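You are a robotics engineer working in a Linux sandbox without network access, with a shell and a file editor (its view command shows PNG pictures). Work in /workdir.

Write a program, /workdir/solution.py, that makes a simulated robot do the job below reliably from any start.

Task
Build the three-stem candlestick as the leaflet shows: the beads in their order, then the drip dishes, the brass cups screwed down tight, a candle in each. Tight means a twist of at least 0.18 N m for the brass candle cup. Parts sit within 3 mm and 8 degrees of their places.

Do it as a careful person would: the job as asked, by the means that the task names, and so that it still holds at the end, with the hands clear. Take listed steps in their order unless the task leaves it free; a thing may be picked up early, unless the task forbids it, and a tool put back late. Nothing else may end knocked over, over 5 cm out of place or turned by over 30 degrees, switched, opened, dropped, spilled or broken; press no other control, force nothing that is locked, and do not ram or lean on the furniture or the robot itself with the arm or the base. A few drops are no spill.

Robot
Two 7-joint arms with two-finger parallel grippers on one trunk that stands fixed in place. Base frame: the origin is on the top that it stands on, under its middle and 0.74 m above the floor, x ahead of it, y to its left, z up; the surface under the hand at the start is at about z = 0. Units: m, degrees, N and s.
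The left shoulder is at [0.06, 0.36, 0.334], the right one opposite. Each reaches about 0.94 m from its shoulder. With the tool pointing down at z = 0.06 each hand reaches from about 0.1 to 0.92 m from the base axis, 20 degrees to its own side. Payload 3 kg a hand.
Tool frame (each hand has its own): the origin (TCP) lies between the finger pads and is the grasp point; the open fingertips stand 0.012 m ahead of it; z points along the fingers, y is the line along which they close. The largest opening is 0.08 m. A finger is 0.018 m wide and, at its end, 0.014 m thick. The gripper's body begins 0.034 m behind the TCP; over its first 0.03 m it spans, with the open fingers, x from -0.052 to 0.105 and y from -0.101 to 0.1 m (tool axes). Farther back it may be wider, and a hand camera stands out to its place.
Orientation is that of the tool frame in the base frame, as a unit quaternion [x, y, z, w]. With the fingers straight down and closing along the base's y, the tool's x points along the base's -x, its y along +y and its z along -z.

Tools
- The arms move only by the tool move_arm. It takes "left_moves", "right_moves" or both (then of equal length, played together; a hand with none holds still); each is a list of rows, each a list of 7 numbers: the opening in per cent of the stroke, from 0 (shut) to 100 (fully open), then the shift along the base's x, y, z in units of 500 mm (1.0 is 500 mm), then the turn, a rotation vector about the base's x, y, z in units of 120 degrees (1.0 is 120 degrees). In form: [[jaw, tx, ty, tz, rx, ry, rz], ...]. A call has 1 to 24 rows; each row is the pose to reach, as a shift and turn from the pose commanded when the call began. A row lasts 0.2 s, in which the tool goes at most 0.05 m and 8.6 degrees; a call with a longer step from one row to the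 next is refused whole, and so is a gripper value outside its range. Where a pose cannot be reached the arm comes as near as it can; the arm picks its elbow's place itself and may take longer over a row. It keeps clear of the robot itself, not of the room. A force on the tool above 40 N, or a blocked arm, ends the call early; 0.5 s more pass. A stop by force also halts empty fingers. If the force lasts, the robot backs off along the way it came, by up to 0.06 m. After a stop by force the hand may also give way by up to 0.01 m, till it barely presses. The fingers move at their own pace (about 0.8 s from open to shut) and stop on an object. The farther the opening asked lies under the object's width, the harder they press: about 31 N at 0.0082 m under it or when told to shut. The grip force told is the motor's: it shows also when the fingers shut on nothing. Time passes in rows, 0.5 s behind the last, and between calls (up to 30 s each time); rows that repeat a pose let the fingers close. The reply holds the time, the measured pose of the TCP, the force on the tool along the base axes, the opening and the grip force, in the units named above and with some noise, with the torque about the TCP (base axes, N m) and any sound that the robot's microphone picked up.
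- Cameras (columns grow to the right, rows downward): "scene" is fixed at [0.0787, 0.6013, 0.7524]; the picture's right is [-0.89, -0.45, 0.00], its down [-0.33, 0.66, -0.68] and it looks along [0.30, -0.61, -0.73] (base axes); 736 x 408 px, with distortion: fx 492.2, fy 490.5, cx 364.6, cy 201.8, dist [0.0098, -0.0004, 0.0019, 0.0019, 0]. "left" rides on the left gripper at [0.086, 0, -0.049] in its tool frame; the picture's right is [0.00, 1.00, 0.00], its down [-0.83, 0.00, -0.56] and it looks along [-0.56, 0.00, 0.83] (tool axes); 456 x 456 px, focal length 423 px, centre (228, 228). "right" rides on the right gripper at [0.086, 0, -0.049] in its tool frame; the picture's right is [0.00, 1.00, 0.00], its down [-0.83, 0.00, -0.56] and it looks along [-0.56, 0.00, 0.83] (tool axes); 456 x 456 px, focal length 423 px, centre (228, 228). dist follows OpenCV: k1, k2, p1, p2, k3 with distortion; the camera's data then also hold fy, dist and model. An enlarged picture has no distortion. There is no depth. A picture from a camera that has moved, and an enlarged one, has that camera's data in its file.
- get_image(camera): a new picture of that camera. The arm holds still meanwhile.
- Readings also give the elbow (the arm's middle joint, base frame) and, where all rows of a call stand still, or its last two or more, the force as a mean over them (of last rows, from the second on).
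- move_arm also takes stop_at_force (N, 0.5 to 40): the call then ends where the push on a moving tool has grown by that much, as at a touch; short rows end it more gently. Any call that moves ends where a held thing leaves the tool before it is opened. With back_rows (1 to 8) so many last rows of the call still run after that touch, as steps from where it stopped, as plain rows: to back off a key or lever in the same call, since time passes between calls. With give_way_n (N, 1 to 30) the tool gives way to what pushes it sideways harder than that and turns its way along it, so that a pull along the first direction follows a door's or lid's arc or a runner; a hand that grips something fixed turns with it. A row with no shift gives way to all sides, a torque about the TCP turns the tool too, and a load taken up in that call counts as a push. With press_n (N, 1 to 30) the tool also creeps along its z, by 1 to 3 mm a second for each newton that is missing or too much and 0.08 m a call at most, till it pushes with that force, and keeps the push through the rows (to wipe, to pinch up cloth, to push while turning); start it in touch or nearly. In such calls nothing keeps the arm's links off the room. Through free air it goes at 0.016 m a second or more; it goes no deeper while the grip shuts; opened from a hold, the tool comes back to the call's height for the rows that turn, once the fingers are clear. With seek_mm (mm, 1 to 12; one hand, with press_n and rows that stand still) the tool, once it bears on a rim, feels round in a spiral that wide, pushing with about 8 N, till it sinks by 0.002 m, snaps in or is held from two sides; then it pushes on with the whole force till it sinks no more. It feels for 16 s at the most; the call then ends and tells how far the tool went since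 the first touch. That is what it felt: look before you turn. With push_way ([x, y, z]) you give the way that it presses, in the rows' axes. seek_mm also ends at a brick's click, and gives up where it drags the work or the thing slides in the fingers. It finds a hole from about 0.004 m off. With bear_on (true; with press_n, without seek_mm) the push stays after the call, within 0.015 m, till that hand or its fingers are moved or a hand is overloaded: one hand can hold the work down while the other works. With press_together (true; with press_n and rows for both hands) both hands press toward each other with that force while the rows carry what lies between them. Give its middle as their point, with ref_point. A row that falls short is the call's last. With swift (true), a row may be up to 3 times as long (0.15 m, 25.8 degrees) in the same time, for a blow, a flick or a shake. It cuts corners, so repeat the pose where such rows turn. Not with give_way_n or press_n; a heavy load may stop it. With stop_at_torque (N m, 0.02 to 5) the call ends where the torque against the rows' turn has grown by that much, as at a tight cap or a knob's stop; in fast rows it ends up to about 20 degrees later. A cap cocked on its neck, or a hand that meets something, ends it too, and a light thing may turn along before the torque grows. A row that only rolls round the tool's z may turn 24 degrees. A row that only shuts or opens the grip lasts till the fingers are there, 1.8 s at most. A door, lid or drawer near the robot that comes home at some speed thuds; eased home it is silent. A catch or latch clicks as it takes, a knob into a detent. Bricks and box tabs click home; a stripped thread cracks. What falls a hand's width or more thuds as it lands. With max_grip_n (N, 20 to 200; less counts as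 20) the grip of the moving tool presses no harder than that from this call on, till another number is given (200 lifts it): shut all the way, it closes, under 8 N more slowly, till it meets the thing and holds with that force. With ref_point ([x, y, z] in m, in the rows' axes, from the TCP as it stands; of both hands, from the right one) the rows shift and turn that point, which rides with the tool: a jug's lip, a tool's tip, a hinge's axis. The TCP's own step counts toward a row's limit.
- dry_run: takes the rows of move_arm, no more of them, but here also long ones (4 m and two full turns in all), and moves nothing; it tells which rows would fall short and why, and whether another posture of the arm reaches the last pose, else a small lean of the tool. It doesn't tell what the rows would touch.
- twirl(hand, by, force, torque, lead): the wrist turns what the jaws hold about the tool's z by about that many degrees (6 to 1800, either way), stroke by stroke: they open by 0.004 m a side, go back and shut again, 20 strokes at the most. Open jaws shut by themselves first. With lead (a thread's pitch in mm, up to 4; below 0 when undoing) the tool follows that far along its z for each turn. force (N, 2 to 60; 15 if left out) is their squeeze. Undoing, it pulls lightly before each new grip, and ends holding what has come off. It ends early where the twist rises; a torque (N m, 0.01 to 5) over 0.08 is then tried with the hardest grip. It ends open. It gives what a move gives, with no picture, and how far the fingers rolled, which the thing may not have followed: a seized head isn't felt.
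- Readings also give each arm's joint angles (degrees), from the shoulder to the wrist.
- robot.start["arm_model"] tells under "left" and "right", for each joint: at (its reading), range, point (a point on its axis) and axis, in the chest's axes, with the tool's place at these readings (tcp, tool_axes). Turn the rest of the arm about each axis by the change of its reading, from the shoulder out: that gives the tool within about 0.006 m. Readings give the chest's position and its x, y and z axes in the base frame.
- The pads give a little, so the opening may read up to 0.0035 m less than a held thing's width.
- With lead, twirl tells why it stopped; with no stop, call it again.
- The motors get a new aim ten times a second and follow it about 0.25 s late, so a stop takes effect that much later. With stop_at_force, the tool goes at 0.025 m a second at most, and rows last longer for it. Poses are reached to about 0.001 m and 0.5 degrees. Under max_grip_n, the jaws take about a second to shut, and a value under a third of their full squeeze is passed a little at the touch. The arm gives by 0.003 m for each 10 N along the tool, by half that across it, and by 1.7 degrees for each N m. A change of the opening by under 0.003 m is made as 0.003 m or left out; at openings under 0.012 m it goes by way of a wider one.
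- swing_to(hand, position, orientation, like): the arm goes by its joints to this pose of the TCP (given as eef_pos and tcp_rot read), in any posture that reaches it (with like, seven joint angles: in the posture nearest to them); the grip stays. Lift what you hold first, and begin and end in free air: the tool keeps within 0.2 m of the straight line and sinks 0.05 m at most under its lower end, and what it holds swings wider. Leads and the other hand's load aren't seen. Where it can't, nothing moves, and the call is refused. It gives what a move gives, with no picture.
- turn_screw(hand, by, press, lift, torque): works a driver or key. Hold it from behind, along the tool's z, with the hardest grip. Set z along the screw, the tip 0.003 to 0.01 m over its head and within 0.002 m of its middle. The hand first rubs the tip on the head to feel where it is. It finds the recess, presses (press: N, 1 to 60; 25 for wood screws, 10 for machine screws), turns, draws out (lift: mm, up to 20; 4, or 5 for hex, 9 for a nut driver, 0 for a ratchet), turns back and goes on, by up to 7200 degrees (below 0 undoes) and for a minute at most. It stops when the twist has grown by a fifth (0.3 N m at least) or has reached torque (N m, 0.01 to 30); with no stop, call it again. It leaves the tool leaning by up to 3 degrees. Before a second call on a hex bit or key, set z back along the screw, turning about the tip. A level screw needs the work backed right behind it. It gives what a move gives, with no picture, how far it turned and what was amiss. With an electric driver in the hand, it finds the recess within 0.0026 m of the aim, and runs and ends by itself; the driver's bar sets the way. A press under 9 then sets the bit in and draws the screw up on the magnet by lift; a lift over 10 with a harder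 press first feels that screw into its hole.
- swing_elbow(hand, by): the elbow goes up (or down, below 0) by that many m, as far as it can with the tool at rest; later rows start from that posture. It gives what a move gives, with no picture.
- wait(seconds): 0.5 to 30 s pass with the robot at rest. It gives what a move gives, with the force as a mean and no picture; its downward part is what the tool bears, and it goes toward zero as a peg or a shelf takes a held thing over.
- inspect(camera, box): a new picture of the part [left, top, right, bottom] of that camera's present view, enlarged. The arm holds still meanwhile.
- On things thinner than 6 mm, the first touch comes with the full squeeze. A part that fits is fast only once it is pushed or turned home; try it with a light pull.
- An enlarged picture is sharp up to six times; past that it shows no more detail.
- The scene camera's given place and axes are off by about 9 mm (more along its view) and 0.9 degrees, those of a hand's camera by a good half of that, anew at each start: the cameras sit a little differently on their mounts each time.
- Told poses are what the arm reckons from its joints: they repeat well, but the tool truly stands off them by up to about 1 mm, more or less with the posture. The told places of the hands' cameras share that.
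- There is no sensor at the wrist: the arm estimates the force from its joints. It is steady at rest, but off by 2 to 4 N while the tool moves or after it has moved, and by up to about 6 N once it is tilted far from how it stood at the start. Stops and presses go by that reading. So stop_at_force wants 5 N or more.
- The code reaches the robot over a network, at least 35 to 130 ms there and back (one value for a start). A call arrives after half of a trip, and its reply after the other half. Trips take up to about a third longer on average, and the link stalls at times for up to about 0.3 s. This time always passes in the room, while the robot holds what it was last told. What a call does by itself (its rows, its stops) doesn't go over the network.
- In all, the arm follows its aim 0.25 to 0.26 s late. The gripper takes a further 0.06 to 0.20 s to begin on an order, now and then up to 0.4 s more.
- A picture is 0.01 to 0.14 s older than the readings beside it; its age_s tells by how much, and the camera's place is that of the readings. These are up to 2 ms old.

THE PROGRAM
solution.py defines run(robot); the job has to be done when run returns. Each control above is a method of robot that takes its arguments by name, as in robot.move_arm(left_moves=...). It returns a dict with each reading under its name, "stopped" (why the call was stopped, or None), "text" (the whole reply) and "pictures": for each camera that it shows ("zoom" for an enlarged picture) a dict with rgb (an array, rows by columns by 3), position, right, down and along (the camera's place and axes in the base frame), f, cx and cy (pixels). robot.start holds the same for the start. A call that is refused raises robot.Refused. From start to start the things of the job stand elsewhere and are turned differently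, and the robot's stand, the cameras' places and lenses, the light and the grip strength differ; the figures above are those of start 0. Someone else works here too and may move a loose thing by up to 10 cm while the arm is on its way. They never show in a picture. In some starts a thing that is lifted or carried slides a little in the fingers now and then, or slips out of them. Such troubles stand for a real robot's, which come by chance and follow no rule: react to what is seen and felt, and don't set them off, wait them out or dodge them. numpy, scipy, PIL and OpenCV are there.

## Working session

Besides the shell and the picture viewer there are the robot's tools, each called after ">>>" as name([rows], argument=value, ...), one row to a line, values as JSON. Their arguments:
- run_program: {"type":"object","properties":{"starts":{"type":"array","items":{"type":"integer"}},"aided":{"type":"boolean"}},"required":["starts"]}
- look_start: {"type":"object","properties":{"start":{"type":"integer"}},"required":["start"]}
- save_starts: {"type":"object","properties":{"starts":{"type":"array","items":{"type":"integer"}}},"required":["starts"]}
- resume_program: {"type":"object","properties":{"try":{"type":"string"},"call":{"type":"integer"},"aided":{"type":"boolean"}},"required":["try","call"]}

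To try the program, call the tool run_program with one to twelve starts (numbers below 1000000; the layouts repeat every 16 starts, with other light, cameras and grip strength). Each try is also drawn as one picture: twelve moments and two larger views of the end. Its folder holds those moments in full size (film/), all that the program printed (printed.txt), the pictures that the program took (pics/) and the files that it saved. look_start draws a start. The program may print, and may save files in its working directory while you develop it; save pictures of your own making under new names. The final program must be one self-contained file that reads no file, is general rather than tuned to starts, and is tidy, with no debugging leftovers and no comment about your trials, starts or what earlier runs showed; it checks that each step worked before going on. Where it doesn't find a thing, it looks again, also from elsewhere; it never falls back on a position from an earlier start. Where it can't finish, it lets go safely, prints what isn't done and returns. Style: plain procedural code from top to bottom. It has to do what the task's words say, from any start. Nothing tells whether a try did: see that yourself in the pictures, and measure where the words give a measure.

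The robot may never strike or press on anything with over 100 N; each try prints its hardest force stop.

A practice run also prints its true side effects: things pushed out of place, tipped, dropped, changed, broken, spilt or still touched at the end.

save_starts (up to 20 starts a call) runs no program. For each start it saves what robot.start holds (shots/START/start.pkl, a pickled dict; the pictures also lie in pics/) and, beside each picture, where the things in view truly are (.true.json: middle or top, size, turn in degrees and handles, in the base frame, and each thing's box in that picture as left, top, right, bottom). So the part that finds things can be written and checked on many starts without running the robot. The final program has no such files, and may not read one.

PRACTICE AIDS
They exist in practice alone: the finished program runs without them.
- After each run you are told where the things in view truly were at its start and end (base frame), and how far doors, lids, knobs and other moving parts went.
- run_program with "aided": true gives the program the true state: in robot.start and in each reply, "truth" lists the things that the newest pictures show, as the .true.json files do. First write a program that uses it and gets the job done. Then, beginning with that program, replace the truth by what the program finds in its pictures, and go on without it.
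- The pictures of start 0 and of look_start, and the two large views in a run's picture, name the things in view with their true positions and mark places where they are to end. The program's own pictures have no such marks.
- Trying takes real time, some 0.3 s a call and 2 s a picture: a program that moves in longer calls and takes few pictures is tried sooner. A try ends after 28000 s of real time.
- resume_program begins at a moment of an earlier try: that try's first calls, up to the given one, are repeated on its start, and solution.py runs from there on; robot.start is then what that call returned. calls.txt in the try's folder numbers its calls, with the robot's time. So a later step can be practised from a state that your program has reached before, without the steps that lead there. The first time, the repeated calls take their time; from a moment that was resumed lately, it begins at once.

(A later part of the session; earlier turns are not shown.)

>>> run_program(starts=[162,163,164,166,167,168,169,170,172,173,174,175])

```text
start 162: the program ran to its end; ended at 1814 s after 1013 calls; force stops 0; side effects: none; picture: runs/073_start162/film.png
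truly, at the start (base frame, m): green barrel bead middle [0.485, 0.258, 0.029], turned 21.0 degrees; blue round bead middle [0.483, -0.131, 0.028], turned -158.0 degrees; drip dish middle [0.217, 0.094, 0.02], turned 36.0 degrees; purple spindle bead middle [0.385, 0.178, 0.028], turned -118.0 degrees; yellow drum bead middle [0.415, -0.313, 0.027], turned -163.0 degrees; orange disc bead middle [0.374, 0.31, 0.023], turned -173.0 degrees; drip dish middle [0.236, 0.0, 0.02], turned -113.0 degrees; green barrel bead middle [0.518, -0.024, 0.018], turned 90.0 degrees; blue round bead middle [0.527, 0.164, 0.02], turned -55.0 degrees; drip dish middle [0.172, -0.174, 0.008], turned 127.0 degrees; red candle middle [0.28, -0.175, 0.053], turned -90.0 degrees; red candle middle [0.28, -0.225, 0.053], turned -90.0 degrees; red candle middle [0.28, -0.275, 0.053], turned -90.0 degrees; brass candle cup middle [0.313, 0.147, 0.026], turned 32.0 degrees; brass candle cup middle [0.314, 0.356, 0.017], turned 92.0 degrees; brass candle cup middle [0.227, 0.288, 0.026], turned -6.0 degrees
truly, at the end (base frame, m): green barrel bead middle [0.385, -0.089, 0.059], turned 80.0 degrees; blue round bead middle [0.384, -0.089, 0.092], turned -38.0 degrees; drip dish middle [0.385, 0.091, 0.116], turned -24.0 degrees; purple spindle bead middle [0.385, 0.001, 0.058], turned -98.0 degrees; yellow drum bead middle [0.384, 0.001, 0.089], turned -154.0 degrees; orange disc bead middle [0.384, 0.001, 0.115], turned -103.0 degrees; drip dish middle [0.385, -0.089, 0.116], turned -113.0 degrees; green barrel bead middle [0.385, 0.091, 0.059], turned -6.0 degrees; blue round bead middle [0.384, 0.09, 0.092], turned 166.0 degrees; drip dish middle [0.384, 0.001, 0.134], turned 156.0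 degrees; red candle middle [0.384, -0.09, 0.169], turned -60.0 degrees; red candle middle [0.384, 0.09, 0.169], turned -160.0 degrees; red candle middle [0.384, 0.0, 0.187], turned -70.0 degrees; brass candle cup middle [0.384, 0.09, 0.131], turned -120.0 degrees; brass candle cup middle [0.384, -0.09, 0.131], turned -29.0 degrees; brass candle cup middle [0.384, 0.0, 0.149], turned 84.0 degrees

start 163: the program ran to its end; ended at 1921 s after 1178 calls; force stops 0; side effects: none; picture: runs/073_start163/film.png
truly, at the start (base frame, m): green barrel bead middle [0.442, 0.235, 0.029], turned -147.0 degrees; blue round bead middle [0.484, 0.002, 0.028], turned -46.0 degrees; drip dish middle [0.288, 0.078, 0.02], turned -23.0 degrees; purple spindle bead middle [0.427, 0.12, 0.028], turned 109.0 degrees; yellow drum bead middle [0.445, -0.365, 0.027], turned 75.0 degrees; orange disc bead middle [0.375, 0.22, 0.023], turned -90.0 degrees; drip dish middle [0.27, -0.05, 0.02], turned -90.0 degrees; green barrel bead middle [0.526, -0.258, 0.018], turned -92.0 degrees; blue round bead middle [0.493, 0.156, 0.028], turned 3.0 degrees; drip dish middle [0.197, -0.245, 0.013], turned -167.0 degrees; red candle middle [0.28, -0.225, 0.053], turned -90.0 degrees; red candle middle [0.28, -0.275, 0.053], turned -90.0 degrees; red candle middle [0.28, -0.325, 0.053], turned -90.0 degrees; brass candle cup middle [0.186, 0.129, 0.014], turned -161.0 degrees; brass candle cup middle [0.371, 0.31, 0.014], turned -156.0 degrees; brass candle cup middle [0.319, 0.229, 0.026], turned 26.0 degrees
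truly, at the end (base frame, m): green barrel bead middle [0.384, -0.14, 0.059], turned -167.0 degrees; blue round bead middle [0.384, -0.141, 0.092], turned -115.0 degrees; drip dish middle [0.384, 0.039, 0.116], turned 7.0 degrees; purple spindle bead middle [0.384, -0.05, 0.058], turned -121.0 degrees; yellow drum bead middle [0.384, -0.05, 0.089], turned 115.0 degrees; orange disc bead middle [0.384, -0.05, 0.115], turned -70.0 degrees; drip dish middle [0.385, -0.141, 0.116], turned 50.0 degrees; green barrel bead middle [0.385, 0.04, 0.059], turned -110.0 degrees; blue round bead middle [0.384, 0.04, 0.092], turned 149.0 degrees; drip dish middle [0.383, -0.05, 0.134], turned -147.0 degrees; red candle middle [0.384, -0.141, 0.169], turned -50.0 degrees; red candle middle [0.384, 0.039, 0.169], turned -50.0 degrees; red candle middle [0.384, -0.05, 0.187], turned -120.0 degrees; brass candle cup middle [0.384, 0.04, 0.131], turned 28.0 degrees; brass candle cup middle [0.384, -0.05, 0.149], turned -24.0 degrees; brass candle cup middle [0.384, -0.14, 0.131], turned 129.0 degrees
green for stem 3: the right arm was stopped on its way: stopped in row 5 (right hand): the held thing left the tool; the commanded pose is now the measured one
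cup for stem 1: the cup part is not where it was
candle for stem 2: stopped while lifting a part: stopped in row 5 (left hand): the held thing left the tool; the commanded pose is now the measured one

start 164: the program ran to its end; ended at 1626 s after 984 calls; force stops 0; side effects: none; picture: runs/073_start164/film.png
truly, at the start (base frame, m): green barrel bead middle [0.49, 0.263, 0.029], turned 140.0 degrees; blue round bead middle [0.411, -0.227, 0.028], turned -78.0 degrees; drip dish middle [0.225, -0.019, 0.02], turned 131.0 degrees; purple spindle bead middle [0.466, 0.001, 0.028], turned 169.0 degrees; yellow drum bead middle [0.348, -0.338, 0.027], turned -5.0 degrees; orange disc bead middle [0.375, 0.22, 0.023], turned -90.0 degrees; drip dish middle [0.226, -0.102, 0.02], turned 76.0 degrees; green barrel bead middle [0.462, 0.072, 0.029], turned -5.0 degrees; blue round bead middle [0.467, -0.125, 0.028], turned -16.0 degrees; drip dish middle [0.193, -0.251, 0.011], turned -69.0 degrees; red candle middle [0.28, -0.225, 0.053], turned -90.0 degrees; red candle middle [0.28, -0.275, 0.053], turned -90.0 degrees; red candle middle [0.28, -0.325, 0.053], turned -90.0 degrees; brass candle cup middle [0.228, 0.062, 0.026], turned -5.0 degrees; brass candle cup middle [0.221, 0.15, 0.026], turned -3.0 degrees; brass candle cup middle [0.188, 0.255, 0.014], turned 104.0 degrees
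truly, at the end (base frame, m): green barrel bead middle [0.383, 0.039, 0.059], turned -131.0 degrees; blue round bead middle [0.383, 0.039, 0.092], turned -28.0 degrees; drip dish middle [0.383, 0.039, 0.116], turned -169.0 degrees; purple spindle bead middle [0.383, -0.051, 0.058], turned -59.0 degrees; yellow drum bead middle [0.383, -0.05, 0.089], turned -174.0 degrees; orange disc bead middle [0.383, -0.051, 0.115], turned -90.0 degrees; drip dish middle [0.383, -0.141, 0.116], turned 77.0 degrees; green barrel bead middle [0.384, -0.141, 0.059], turned -85.0 degrees; blue round bead middle [0.383, -0.14, 0.092], turned -27.0 degrees; drip dish middle [0.383, -0.051, 0.134], turned -24.0 degrees; red candle middle [0.383, -0.141, 0.169], turned -50.0 degrees; red candle middle [0.383, 0.04, 0.169], turned -60.0 degrees; red candle middle [0.383, -0.05, 0.187], turned -50.0 degrees; brass candle cup middle [0.383, -0.141, 0.131], turned -49.0 degrees; brass candle cup middle [0.383, 0.039, 0.131], turned -148.0 degrees; brass candle cup middle [0.383, -0.051, 0.149], turned -36.0 degrees
dish for stem 1: the dish part is not where it was

start 166: the program ran to its end; ended at 1771 s after 1096 calls; force stops 0; side effects: none; picture: runs/073_start166/film.png
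truly, at the start (base frame, m): green barrel bead middle [0.479, 0.252, 0.029], turned 103.0 degrees; blue round bead middle [0.399, -0.221, 0.028], turned 125.0 degrees; drip dish middle [0.206, 0.013, 0.016], turned -42.0 degrees; purple spindle bead middle [0.375, 0.14, 0.028], turned -90.0 degrees; yellow drum bead middle [0.416, -0.316, 0.027], turned -171.0 degrees; orange disc bead middle [0.402, 0.216, 0.023], turned -66.0 degrees; drip dish middle [0.246, -0.102, 0.02], turned 38.0 degrees; green barrel bead middle [0.476, -0.147, 0.029], turned -93.0 degrees; blue round bead middle [0.476, 0.139, 0.028], turned -126.0 degrees; drip dish middle [0.181, -0.216, 0.008], turned 84.0 degrees; red candle middle [0.28, -0.225, 0.053], turned -90.0 degrees; red candle middle [0.28, -0.275, 0.053], turned -90.0 degrees; red candle middle [0.28, -0.325, 0.053], turned -90.0 degrees; brass candle cup middle [0.232, 0.114, 0.026], turned 144.0 degrees; brass candle cup middle [0.319, 0.182, 0.026], turned -157.0 degrees; brass candle cup middle [0.234, 0.246, 0.026], turned 4.0 degrees
truly, at the end (base frame, m): green barrel bead middle [0.385, 0.041, 0.059], turned -159.0 degrees; blue round bead middle [0.384, -0.139, 0.092], turned -161.0 degrees; drip dish middle [0.385, -0.049, 0.134], turned 8.0 degrees; purple spindle bead middle [0.385, -0.049, 0.058], turned -60.0 degrees; yellow drum bead middle [0.385, -0.049, 0.089], turned 129.0 degrees; orange disc bead middle [0.385, -0.049, 0.115], turned -35.0 degrees; drip dish middle [0.385, -0.139, 0.116], turned 107.0 degrees; green barrel bead middle [0.385, -0.139, 0.059], turned -163.0 degrees; blue round bead middle [0.385, 0.041, 0.092], turned -116.0 degrees; drip dish middle [0.386, 0.041, 0.116], turned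 -56.0 degrees; red candle middle [0.385, -0.139, 0.169], turned -60.0 degrees; red candle middle [0.385, 0.041, 0.169], turned -100.0 degrees; red candle middle [0.385, -0.049, 0.187], turned -159.0 degrees; brass candle cup middle [0.385, 0.041, 0.131], turned 16.0 degrees; brass candle cup middle [0.385, -0.139, 0.131], turned 35.0 degrees; brass candle cup middle [0.385, -0.049, 0.149], turned 179.0 degrees
green for stem 3: the left arm was stopped on its way: stopped in row 4 (left hand): the held thing left the tool; the commanded pose is now the measured one
blue for stem 1: the right arm was stopped on its way: stopped in row 5 (right hand): the held thing left the tool; the commanded pose is now the measured one

start 167: the program ran to its end; ended at 2018 s after 1185 calls; force stops 0; side effects: none; picture: runs/073_start167/film.png
truly, at the start (base frame, m): green barrel bead middle [0.431, 0.295, 0.029], turned -178.0 degrees; blue round bead middle [0.391, -0.202, 0.028], turned 101.0 degrees; drip dish middle [0.167, 0.031, 0.02], turned 55.0 degrees; purple spindle bead middle [0.459, 0.158, 0.019], turned 20.0 degrees; yellow drum bead middle [0.33, -0.288, 0.027], turned -94.0 degrees; orange disc bead middle [0.316, 0.225, 0.023], turned -19.0 degrees; drip dish middle [0.136, 0.15, 0.008], turned 1.0 degrees; green barrel bead middle [0.438, 0.015, 0.029], turned -61.0 degrees; blue round bead middle [0.44, 0.084, 0.028], turned 36.0 degrees; drip dish middle [0.153, -0.111, 0.015], turned -68.0 degrees; red candle middle [0.23, -0.175, 0.053], turned -90.0 degrees; red candle middle [0.23, -0.225, 0.053], turned -90.0 degrees; red candle middle [0.23, -0.275, 0.053], turned -90.0 degrees; brass candle cup middle [0.242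, -0.008, 0.026], turned 8.0 degrees; brass candle cup middle [0.095, 0.201, 0.014], turned 10.0 degrees; brass candle cup middle [0.243, 0.279, 0.026], turned -15.0 degrees
truly, at the end (base frame, m): green barrel bead middle [0.334, 0.09, 0.059], turned -98.0 degrees; blue round bead middle [0.332, -0.09, 0.092], turned 50.0 degrees; drip dish middle [0.334, -0.09, 0.116], turned 15.0 degrees; purple spindle bead middle [0.333, 0.001, 0.058], turned 82.0 degrees; yellow drum bead middle [0.333, 0.001, 0.089], turned -123.0 degrees; orange disc bead middle [0.333, 0.0, 0.115], turned 30.0 degrees; drip dish middle [0.334, 0.091, 0.116], turned -15.0 degrees; green barrel bead middle [0.333, -0.09, 0.059], turned 58.0 degrees; blue round bead middle [0.334, 0.09, 0.092], turned -84.0 degrees; drip dish middle [0.332, 0.0, 0.134], turned -6.0 degrees; red candle middle [0.333, -0.09, 0.169], turned -141.0 degrees; red candle middle [0.334, 0.09, 0.169], turned -11.0 degrees; red candle middle [0.333, 0.001, 0.187], turned 161.0 degrees; brass candle cup middle [0.333, -0.09, 0.131], turned -31.0 degrees; brass candle cup middle [0.333, 0.0, 0.149], turned -60.0 degrees; brass candle cup middle [0.334, 0.09, 0.131], turned -3.0 degrees
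yellow for stem 2: stopped while lifting a part: stopped in row 4 (left hand): the held thing left the tool; the commanded pose is now the measured one
dish for stem 2: the dish part is not where it was

start 168: the program ran to its end; ended at 1820 s after 1092 calls; force stops 0; side effects: none; picture: runs/073_start168/film.png
truly, at the start (base frame, m): green barrel bead middle [0.452, 0.087, 0.029], turned -143.0 degrees; blue round bead middle [0.442, -0.355, 0.028], turned -86.0 degrees; drip dish middle [0.193, -0.306, 0.011], turned -180.0 degrees; purple spindle bead middle [0.49, -0.151, 0.028], turned -69.0 degrees; yellow drum bead middle [0.361, -0.398, 0.027], turned 47.0 degrees; orange disc bead middle [0.375, 0.12, 0.023], turned -90.0 degrees; drip dish middle [0.242, -0.149, 0.02], turned 140.0 degrees; green barrel bead middle [0.522, -0.23, 0.019], turned -87.0 degrees; blue round bead middle [0.48, -0.043, 0.028], turned -72.0 degrees; drip dish middle [0.27, -0.24, 0.02], turned -90.0 degrees; red candle middle [0.28, -0.325, 0.053], turned -90.0 degrees; red candle middle [0.28, -0.375, 0.053], turned -90.0 degrees; red candle middle [0.28, -0.425, 0.053], turned -90.0 degrees; brass candle cup middle [0.224, 0.01, 0.026], turned -93.0 degrees; brass candle cup middle [0.231, 0.095, 0.026], turned -118.0 degrees; brass candle cup middle [0.335, 0.219, 0.014], turned 140.0 degrees
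truly, at the end (base frame, m): green barrel bead middle [0.384, -0.24, 0.059], turned -93.0 degrees; blue round bead middle [0.383, -0.24, 0.092], turned -36.0 degrees; drip dish middle [0.382, -0.15, 0.134], turned 143.0 degrees; purple spindle bead middle [0.383, -0.151, 0.058], turned 41.0 degrees; yellow drum bead middle [0.382, -0.151, 0.089], turned -172.0 degrees; orange disc bead middle [0.382, -0.15, 0.115], turned -49.0 degrees; drip dish middle [0.382, -0.06, 0.116], turned 109.0 degrees; green barrel bead middle [0.381, -0.06, 0.059], turned 101.0 degrees; blue round bead middle [0.381, -0.06, 0.092], turned 18.0 degrees; drip dish middle [0.383, -0.241, 0.116], turned -110.0 degrees; red candle middle [0.384, -0.24, 0.169], turned -60.0 degrees; red candle middle [0.382, -0.06, 0.169], turned 172.0 degrees; red candle middle [0.383, -0.15, 0.187], turned -20.0 degrees; brass candle cup middle [0.384, -0.24, 0.131], turned -5.0 degrees; brass candle cup middle [0.382, -0.06, 0.131], turned 14.0 degrees; brass candle cup middle [0.383, -0.15, 0.149], turned 152.0 degrees
dish for stem 3: the dish part is not where it was

start 169: the program ran to its end; ended at 1539 s after 916 calls; force stops 0; side effects: none; picture: runs/073_start169/film.png
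truly, at the start (base frame, m): green barrel bead middle [0.56, 0.254, 0.017], turned 179.0 degrees; blue round bead middle [0.359, -0.261, 0.028], turned -163.0 degrees; drip dish middle [0.217, -0.179, 0.02], turned -76.0 degrees; purple spindle bead middle [0.375, 0.14, 0.028], turned -90.0 degrees; yellow drum bead middle [0.487, -0.295, 0.027], turned -114.0 degrees; orange disc bead middle [0.375, 0.22, 0.023], turned -90.0 degrees; drip dish middle [0.175, 0.125, 0.008], turned 11.0 degrees; green barrel bead middle [0.475, -0.079, 0.029], turned -76.0 degrees; blue round bead middle [0.482, 0.084, 0.028], turned -154.0 degrees; drip dish middle [0.279, -0.073, 0.02], turned -103.0 degrees; red candle middle [0.28, -0.225, 0.053], turned -90.0 degrees; red candle middle [0.28, -0.275, 0.053], turned -90.0 degrees; red candle middle [0.28, -0.325, 0.053], turned -90.0 degrees; brass candle cup middle [0.27, 0.062, 0.026], turned -63.0 degrees; brass candle cup middle [0.311, 0.228, 0.026], turned 3.0 degrees; candlestick leaflet middle [0.639, -0.068, 0.133], turned -92.0 degrees
truly, at the end (base frame, m): green barrel bead middle [0.385, 0.039, 0.059], turned 138.0 degrees; blue round bead middle [0.384, -0.141, 0.092], turned -44.0 degrees; drip dish middle [0.385, -0.051, 0.134], turned -35.0 degrees; purple spindle bead middle [0.385, -0.051, 0.058], turned -60.0 degrees; yellow drum bead middle [0.384, -0.05, 0.089], turned 46.0 degrees; orange disc bead middle [0.385, -0.051, 0.115], turned -80.0 degrees; drip dish middle [0.385, 0.04, 0.116], turned -149.0 degrees; green barrel bead middle [0.384, -0.141, 0.059], turned 36.0 degrees; blue round bead middle [0.385, 0.039, 0.092], turned 176.0 degrees; drip dish middle [0.384, -0.14, 0.116], turned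 -113.0 degrees; red candle middle [0.385, -0.14, 0.169], turned -50.0 degrees; red candle middle [0.385, 0.039, 0.169], turned -50.0 degrees; red candle middle [0.385, -0.051, 0.187], turned -50.0 degrees; brass candle cup middle [0.385, -0.14, 0.131], turned 139.0 degrees; brass candle cup middle [0.385, -0.05, 0.149], turned 15.0 degrees; brass candle cup middle [0.385, 0.04, 0.131], turned 60.0 degrees

start 170: the program ran to its end; ended at 2234 s after 1295 calls; force stops 0; side effects: none; picture: runs/073_start170/film.png
truly, at the start (base frame, m): green barrel bead middle [0.477, 0.234, 0.029], turned 75.0 degrees; blue round bead middle [0.521, -0.111, 0.02], turned 96.0 degrees; drip dish middle [0.247, 0.091, 0.02], turned -45.0 degrees; purple spindle bead middle [0.481, 0.017, 0.028], turned -55.0 degrees; yellow drum bead middle [0.475, -0.329, 0.027], turned 147.0 degrees; drip dish middle [0.228, -0.035, 0.02], turned 0.0 degrees; green barrel bead middle [0.472, -0.264, 0.029], turned -113.0 degrees; blue round bead middle [0.487, 0.144, 0.028], turned -62.0 degrees; drip dish middle [0.259, -0.164, 0.02], turned 31.0 degrees; red candle middle [0.28, -0.225, 0.053], turned -90.0 degrees; red candle middle [0.28, -0.275, 0.053], turned -90.0 degrees; red candle middle [0.28, -0.325, 0.053], turned -90.0 degrees; brass candle cup middle [0.313, -0.096, 0.026], turned 173.0 degrees; brass candle cup middle [0.237, 0.166, 0.026], turned -27.0 degrees; candlestick leaflet middle [0.635, -0.05, 0.133], turned -90.0 degrees; candlestick base middle [0.385, -0.05, 0.076], turned -90.0 degrees
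truly, at the end (base frame, m): green barrel bead middle [0.384, 0.04, 0.059], turned 42.0 degrees; blue round bead middle [0.384, 0.041, 0.092], turned 114.0 degrees; drip dish middle [0.383, 0.041, 0.116], turned 65.0 degrees; purple spindle bead middle [0.384, -0.049, 0.058], turned 43.0 degrees; yellow drum bead middle [0.384, -0.05, 0.089], turned -173.0 degrees; orange disc bead middle [0.385, -0.05, 0.115], turned -64.0 degrees; drip dish middle [0.385, -0.05, 0.134], turned 1.0 degrees; green barrel bead middle [0.384, -0.14, 0.059], turned -11.0 degrees; blue round bead middle [0.385, -0.14, 0.092], turned -72.0 degrees; drip dish middle [0.385, -0.14, 0.116], turned -150.0 degrees; red candle middle [0.385, -0.139, 0.169], turned -50.0 degrees; red candle middle [0.384, 0.04, 0.169], turned -50.0 degrees; red candle middle [0.385, -0.05, 0.187], turned -160.0 degrees; brass candle cup middle [0.385, -0.14, 0.131], turned 164.0 degrees; brass candle cup middle [0.384, 0.04, 0.131], turned 25.0 degrees; brass candle cup middle [0.384, -0.05, 0.149], turned -143.0 degrees
blue for stem 3: the right arm was stopped on its way: stopped in row 1 (right hand): the held thing left the tool; the commanded pose is now the measured one
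cup for stem 1: the right arm was stopped on its way: stopped in row 9 (right hand): the held thing left the tool; the commanded pose is now the measured one
cup for stem 3: the cup part is not where it was
cup for stem 2: stopped while lifting a part: stopped in row 5 (left hand): the held thing left the tool; the commanded pose is now the measured one

start 172: the program ran to its end; ended at 1819 s after 1093 calls; force stops 0; side effects: none; picture: runs/073_start172/film.png
truly, at the start (base frame, m): green barrel bead middle [0.442, 0.259, 0.029], turned -62.0 degrees; blue round bead middle [0.48, -0.108, 0.028], turned -116.0 degrees; drip dish middle [0.262, -0.144, 0.02], turned -155.0 degrees; purple spindle bead middle [0.375, 0.14, 0.028], turned -90.0 degrees; yellow drum bead middle [0.347, -0.321, 0.027], turned -9.0 degrees; orange disc bead middle [0.354, 0.207, 0.023], turned -96.0 degrees; drip dish middle [0.223, -0.047, 0.02], turned -172.0 degrees; green barrel bead middle [0.466, 0.03, 0.029], turned -3.0 degrees; blue round bead middle [0.487, 0.135, 0.028], turned -62.0 degrees; drip dish middle [0.197, -0.254, 0.013], turned 76.0 degrees; red candle middle [0.28, -0.225, 0.053], turned -90.0 degrees; red candle middle [0.28, -0.275, 0.053], turned -90.0 degrees; red candle middle [0.28, -0.325, 0.053], turned -90.0 degrees; brass candle cup middle [0.244, 0.079, 0.026], turned -111.0 degrees; brass candle cup middle [0.188, 0.162, 0.014], turned 174.0 degrees; brass candle cup middle [0.321, 0.266, 0.026], turned -60.0 degrees
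truly, at the end (base frame, m): green barrel bead middle [0.384, 0.04, 0.059], turned -112.0 degrees; blue round bead middle [0.386, -0.14, 0.092], turned -46.0 degrees; drip dish middle [0.385, -0.141, 0.116], turned 165.0 degrees; purple spindle bead middle [0.384, -0.05, 0.058], turned 141.0 degrees; yellow drum bead middle [0.383, -0.051, 0.089], turned 53.0 degrees; orange disc bead middle [0.384, -0.05, 0.115], turned 142.0 degrees; drip dish middle [0.384, 0.04, 0.116], turned -151.0 degrees; green barrel bead middle [0.385, -0.14, 0.059], turned 7.0 degrees; blue round bead middle [0.383, 0.04, 0.092], turned -87.0 degrees; drip dish middle [0.383, -0.05, 0.134], turned -31.0 degrees; red candle middle [0.385, -0.14, 0.169], turned -11.0 degrees; red candle middle [0.383, 0.04, 0.169], turned 20.0 degrees; red candle middle [0.384, -0.05, 0.187], turned -159.0 degrees; brass candle cup middle [0.384, -0.05, 0.149], turned -52.0 degrees; brass candle cup middle [0.385, -0.14, 0.131], turned -60.0 degrees; brass candle cup middle [0.383, 0.04, 0.131], turned 175.0 degrees
orange for stem 2: the orange part is not where it was
orange for stem 2: stopped while lifting a part: stopped in row 5 (right hand): the held thing left the tool; the commanded pose is now the measured one

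start 173: the program ran to its end; ended at 1972 s after 1133 calls; force stops 0; side effects: none; picture: runs/073_start173/film.png
truly, at the start (base frame, m): green barrel bead middle [0.4, 0.27, 0.029], turned -90.0 degrees; blue round bead middle [0.296, -0.183, 0.028], turned 147.0 degrees; drip dish middle [0.22, 0.09, 0.02], turned -90.0 degrees; purple spindle bead middle [0.325, 0.19, 0.028], turned -90.0 degrees; yellow drum bead middle [0.475, -0.278, 0.015], turned -91.0 degrees; orange disc bead middle [0.325, 0.27, 0.023], turned -90.0 degrees; drip dish middle [0.158, 0.006, 0.017], turned 106.0 degrees; green barrel bead middle [0.417, -0.045, 0.029], turned 64.0 degrees; blue round bead middle [0.421, 0.092, 0.028], turned -64.0 degrees; drip dish middle [0.131, -0.147, 0.008], turned 140.0 degrees; red candle middle [0.23, -0.175, 0.053], turned -90.0 degrees; red candle middle [0.23, -0.225, 0.053], turned -90.0 degrees; red candle middle [0.23, -0.275, 0.053], turned -90.0 degrees; brass candle cup middle [0.087, 0.114, 0.014], turned 3.0 degrees; brass candle cup middle [0.044, 0.248, 0.014], turned 168.0 degrees; brass candle cup middle [0.271, 0.267, 0.026], turned -160.0 degrees
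truly, at the end (base frame, m): green barrel bead middle [0.334, 0.089, 0.059], turned -161.0 degrees; blue round bead middle [0.33, -0.09, 0.092], turned 134.0 degrees; drip dish middle [0.334, 0.09, 0.116], turned -142.0 degrees; purple spindle bead middle [0.332, -0.001, 0.058], turned 148.0 degrees; yellow drum bead middle [0.332, -0.001, 0.089], turned -34.0 degrees; orange disc bead middle [0.332, -0.001, 0.115], turned 128.0 degrees; drip dish middle [0.332, 0.0, 0.134], turned 168.0 degrees; green barrel bead middle [0.33, -0.091, 0.059], turned -88.0 degrees; blue round bead middle [0.334, 0.089, 0.092], turned -126.0 degrees; drip dish middle [0.33, -0.091, 0.116], turned 149.0 degrees; red candle middle [0.33, -0.09, 0.169], turned -151.0 degrees; red candle middle [0.334, 0.09, 0.169], turned 170.0 degrees; red candle middle [0.333, 0.0, 0.187], turned 161.0 degrees; brass candle cup middle [0.334, 0.09, 0.131], turned 121.0 degrees; brass candle cup middle [0.332, 0.0, 0.149], turned 30.0 degrees; brass candle cup middle [0.33, -0.09, 0.131], turned -7.0 degrees

start 174: the program ran to its end; ended at 1869 s after 1048 calls; force stops 0; side effects: none; picture: runs/073_start174/film.png
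truly, at the start (base frame, m): green barrel bead middle [0.556, 0.228, 0.017], turned -51.0 degrees; blue round bead middle [0.362, -0.173, 0.028], turned -179.0 degrees; drip dish middle [0.245, 0.075, 0.02], turned -162.0 degrees; purple spindle bead middle [0.481, 0.006, 0.028], turned 162.0 degrees; yellow drum bead middle [0.523, -0.357, 0.015], turned 87.0 degrees; orange disc bead middle [0.351, 0.259, 0.023], turned 28.0 degrees; drip dish middle [0.289, -0.038, 0.02], turned -126.0 degrees; green barrel bead middle [0.474, -0.147, 0.029], turned 75.0 degrees; blue round bead middle [0.449, 0.168, 0.028], turned -179.0 degrees; drip dish middle [0.204, -0.12, 0.015], turned -165.0 degrees; red candle middle [0.28, -0.175, 0.053], turned -90.0 degrees; red candle middle [0.28, -0.225, 0.053], turned -90.0 degrees; red candle middle [0.28, -0.275, 0.053], turned -90.0 degrees; brass candle cup middle [0.3, 0.153, 0.026], turned 4.0 degrees; brass candle cup middle [0.229, 0.2, 0.026], turned 11.0 degrees; brass candle cup middle [0.239, 0.313, 0.026], turned -84.0 degrees
truly, at the end (base frame, m): green barrel bead middle [0.383, 0.09, 0.059], turned 17.0 degrees; blue round bead middle [0.383, -0.089, 0.092], turned -77.0 degrees; drip dish middle [0.383, 0.091, 0.116], turned 148.0 degrees; purple spindle bead middle [0.383, 0.0, 0.058], turned 142.0 degrees; yellow drum bead middle [0.382, 0.0, 0.089], turned -41.0 degrees; orange disc bead middle [0.382, 0.001, 0.115], turned 108.0 degrees; drip dish middle [0.382, -0.089, 0.116], turned 14.0 degrees; green barrel bead middle [0.383, -0.09, 0.059], turned 85.0 degrees; blue round bead middle [0.382, 0.09, 0.092], turned 140.0 degrees; drip dish middle [0.382, 0.0, 0.134], turned 162.0 degrees; red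 candle middle [0.383, -0.09, 0.169], turned -51.0 degrees; red candle middle [0.383, 0.09, 0.169], turned -70.0 degrees; red candle middle [0.382, 0.0, 0.187], turned 20.0 degrees; brass candle cup middle [0.382, -0.09, 0.131], turned 48.0 degrees; brass candle cup middle [0.383, 0.09, 0.131], turned 71.0 degrees; brass candle cup middle [0.383, 0.0, 0.149], turned 173.0 degrees

start 175: the program ran to its end; ended at 1595 s after 927 calls; force stops 0; side effects: none; picture: runs/073_start175/film.png
truly, at the start (base frame, m): green barrel bead middle [0.449, 0.369, 0.029], turned 109.0 degrees; blue round bead middle [0.463, -0.083, 0.028], turned -85.0 degrees; drip dish middle [0.234, 0.202, 0.02], turned 110.0 degrees; purple spindle bead middle [0.354, 0.239, 0.028], turned 168.0 degrees; yellow drum bead middle [0.363, -0.25, 0.027], turned 174.0 degrees; orange disc bead middle [0.375, 0.32, 0.023], turned -90.0 degrees; drip dish middle [0.243, 0.059, 0.02], turned 42.0 degrees; green barrel bead middle [0.491, 0.034, 0.029], turned -71.0 degrees; blue round bead middle [0.441, 0.217, 0.028], turned -160.0 degrees; red candle middle [0.28, -0.125, 0.053], turned -90.0 degrees; red candle middle [0.28, -0.175, 0.053], turned -90.0 degrees; red candle middle [0.28, -0.225, 0.053], turned -90.0 degrees; brass candle cup middle [0.269, -0.021, 0.026], turned -148.0 degrees; brass candle cup middle [0.25, 0.277, 0.026], turned -155.0 degrees; brass candle cup middle [0.258, 0.36, 0.026], turned -168.0 degrees; candlestick leaflet middle [0.632, 0.094, 0.133], turned -90.0 degrees
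truly, at the end (base frame, m): green barrel bead middle [0.384, 0.141, 0.059], turned 63.0 degrees; blue round bead middle [0.384, -0.039, 0.092], turned -66.0 degrees; drip dish middle [0.385, 0.141, 0.116], turned 130.0 degrees; purple spindle bead middle [0.383, 0.051, 0.058], turned 169.0 degrees; yellow drum bead middle [0.383, 0.05, 0.089], turned 82.0 degrees; orange disc bead middle [0.383, 0.051, 0.115], turned -90.0 degrees; drip dish middle [0.384, -0.039, 0.116], turned 10.0 degrees; green barrel bead middle [0.383, -0.039, 0.059], turned 119.0 degrees; blue round bead middle [0.384, 0.141, 0.092], turned -110.0 degrees; drip dish middle [0.383, 0.051, 0.134], turned 78.0 degrees; red candle middle [0.383, -0.04, 0.169], turned -130.0 degrees; red candle middle [0.384, 0.141, 0.169], turned -140.0 degrees; red candle middle [0.383, 0.051, 0.187], turned -150.0 degrees; brass candle cup middle [0.383, -0.039, 0.131], turned 50.0 degrees; brass candle cup middle [0.384, 0.141, 0.131], turned 52.0 degrees; brass candle cup middle [0.384, 0.051, 0.149], turned -171.0 degrees
```

View /workdir/runs/073_start170/film.png

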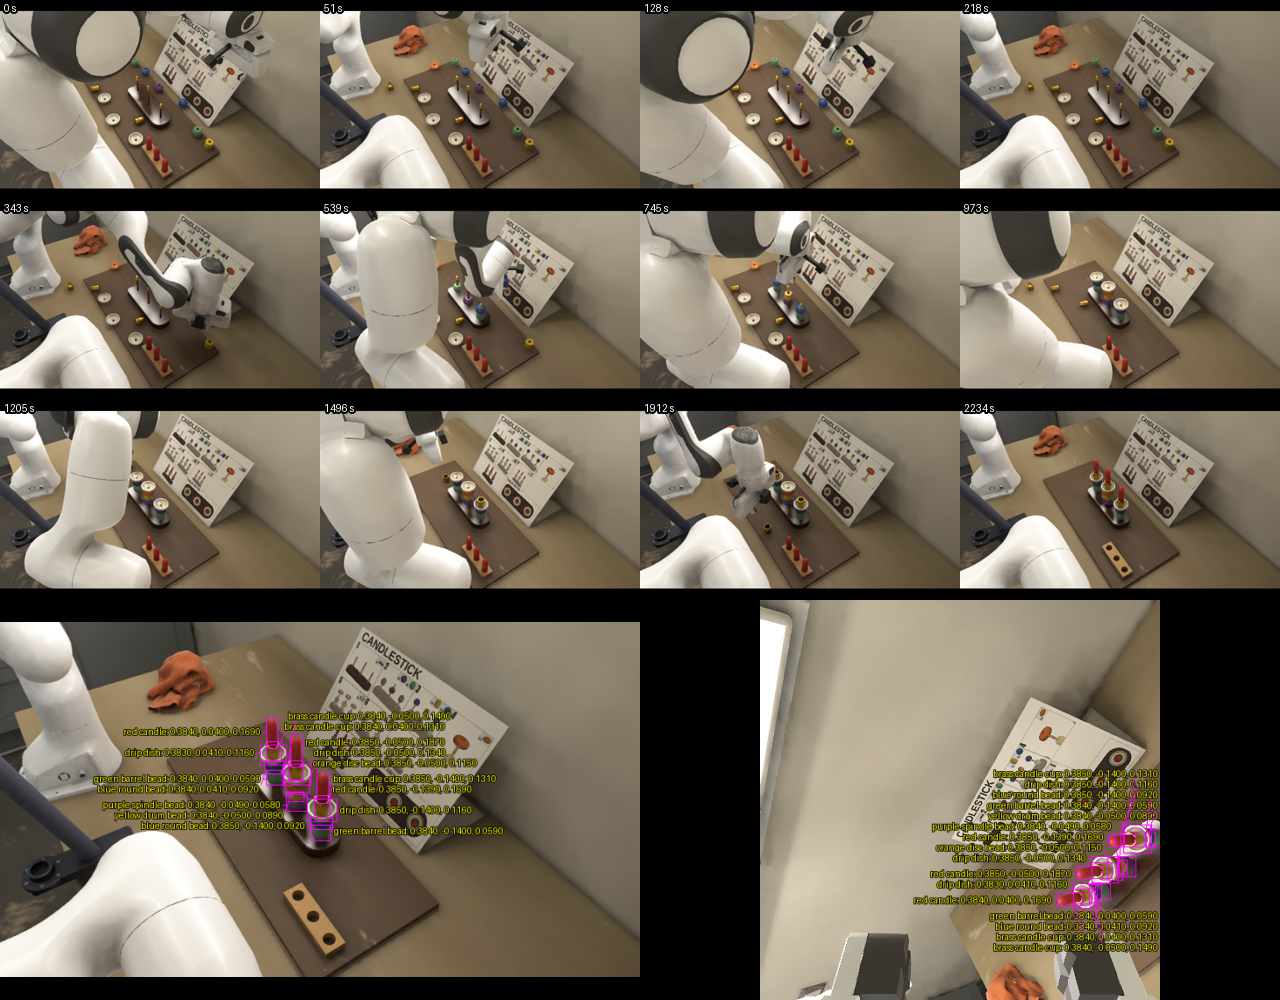

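```bash
cd /workdir && cmp solution.py dev/solution_071.py && cmp solution.py runs/073_start175/solution.py && echo "final file = tried file"; grep -n "^TIGHT" solution.py; grep -nE "open\(|np\.load|pickle|imread|truth|note\(" solution.py; echo "tries: $(ls -d runs/07[123]_start* | wc -l)"; for k in "left the tool" "not where it was" "did not go onto" "did not close" "changed by as much" "ot done"; do echo "$k: $(grep -l "$k" runs/07[123]_start*/printed.txt | wc -l)"; done; for d in runs/07[123]_start*; do grep -c twirl $d/calls.txt; done | sort | uniq -c; cat runs/07[123]_start*/printed.txt | grep -vE "left the tool|not where it was"
```

```text
final file = tried file
49:TIGHT = 0.25        # N m, with a margin over what is asked
tries: 36
left the tool: 14
not where it was: 16
did not go onto: 2
did not close: 1
changed by as much: 1
ot done: 0
     36 6
candle for stem 2: the candle part did not go onto its stem
blue for stem 3: the fingers did not close on the blue part as they should
cup for stem 1: stopped while reaching for a part: stopped in row 12 (left hand): the force on the tool changed by as much as was asked; the commanded pose now lies on the row's line, as far along as the tool got
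candle for stem 3: the candle part did not go onto its stem
```

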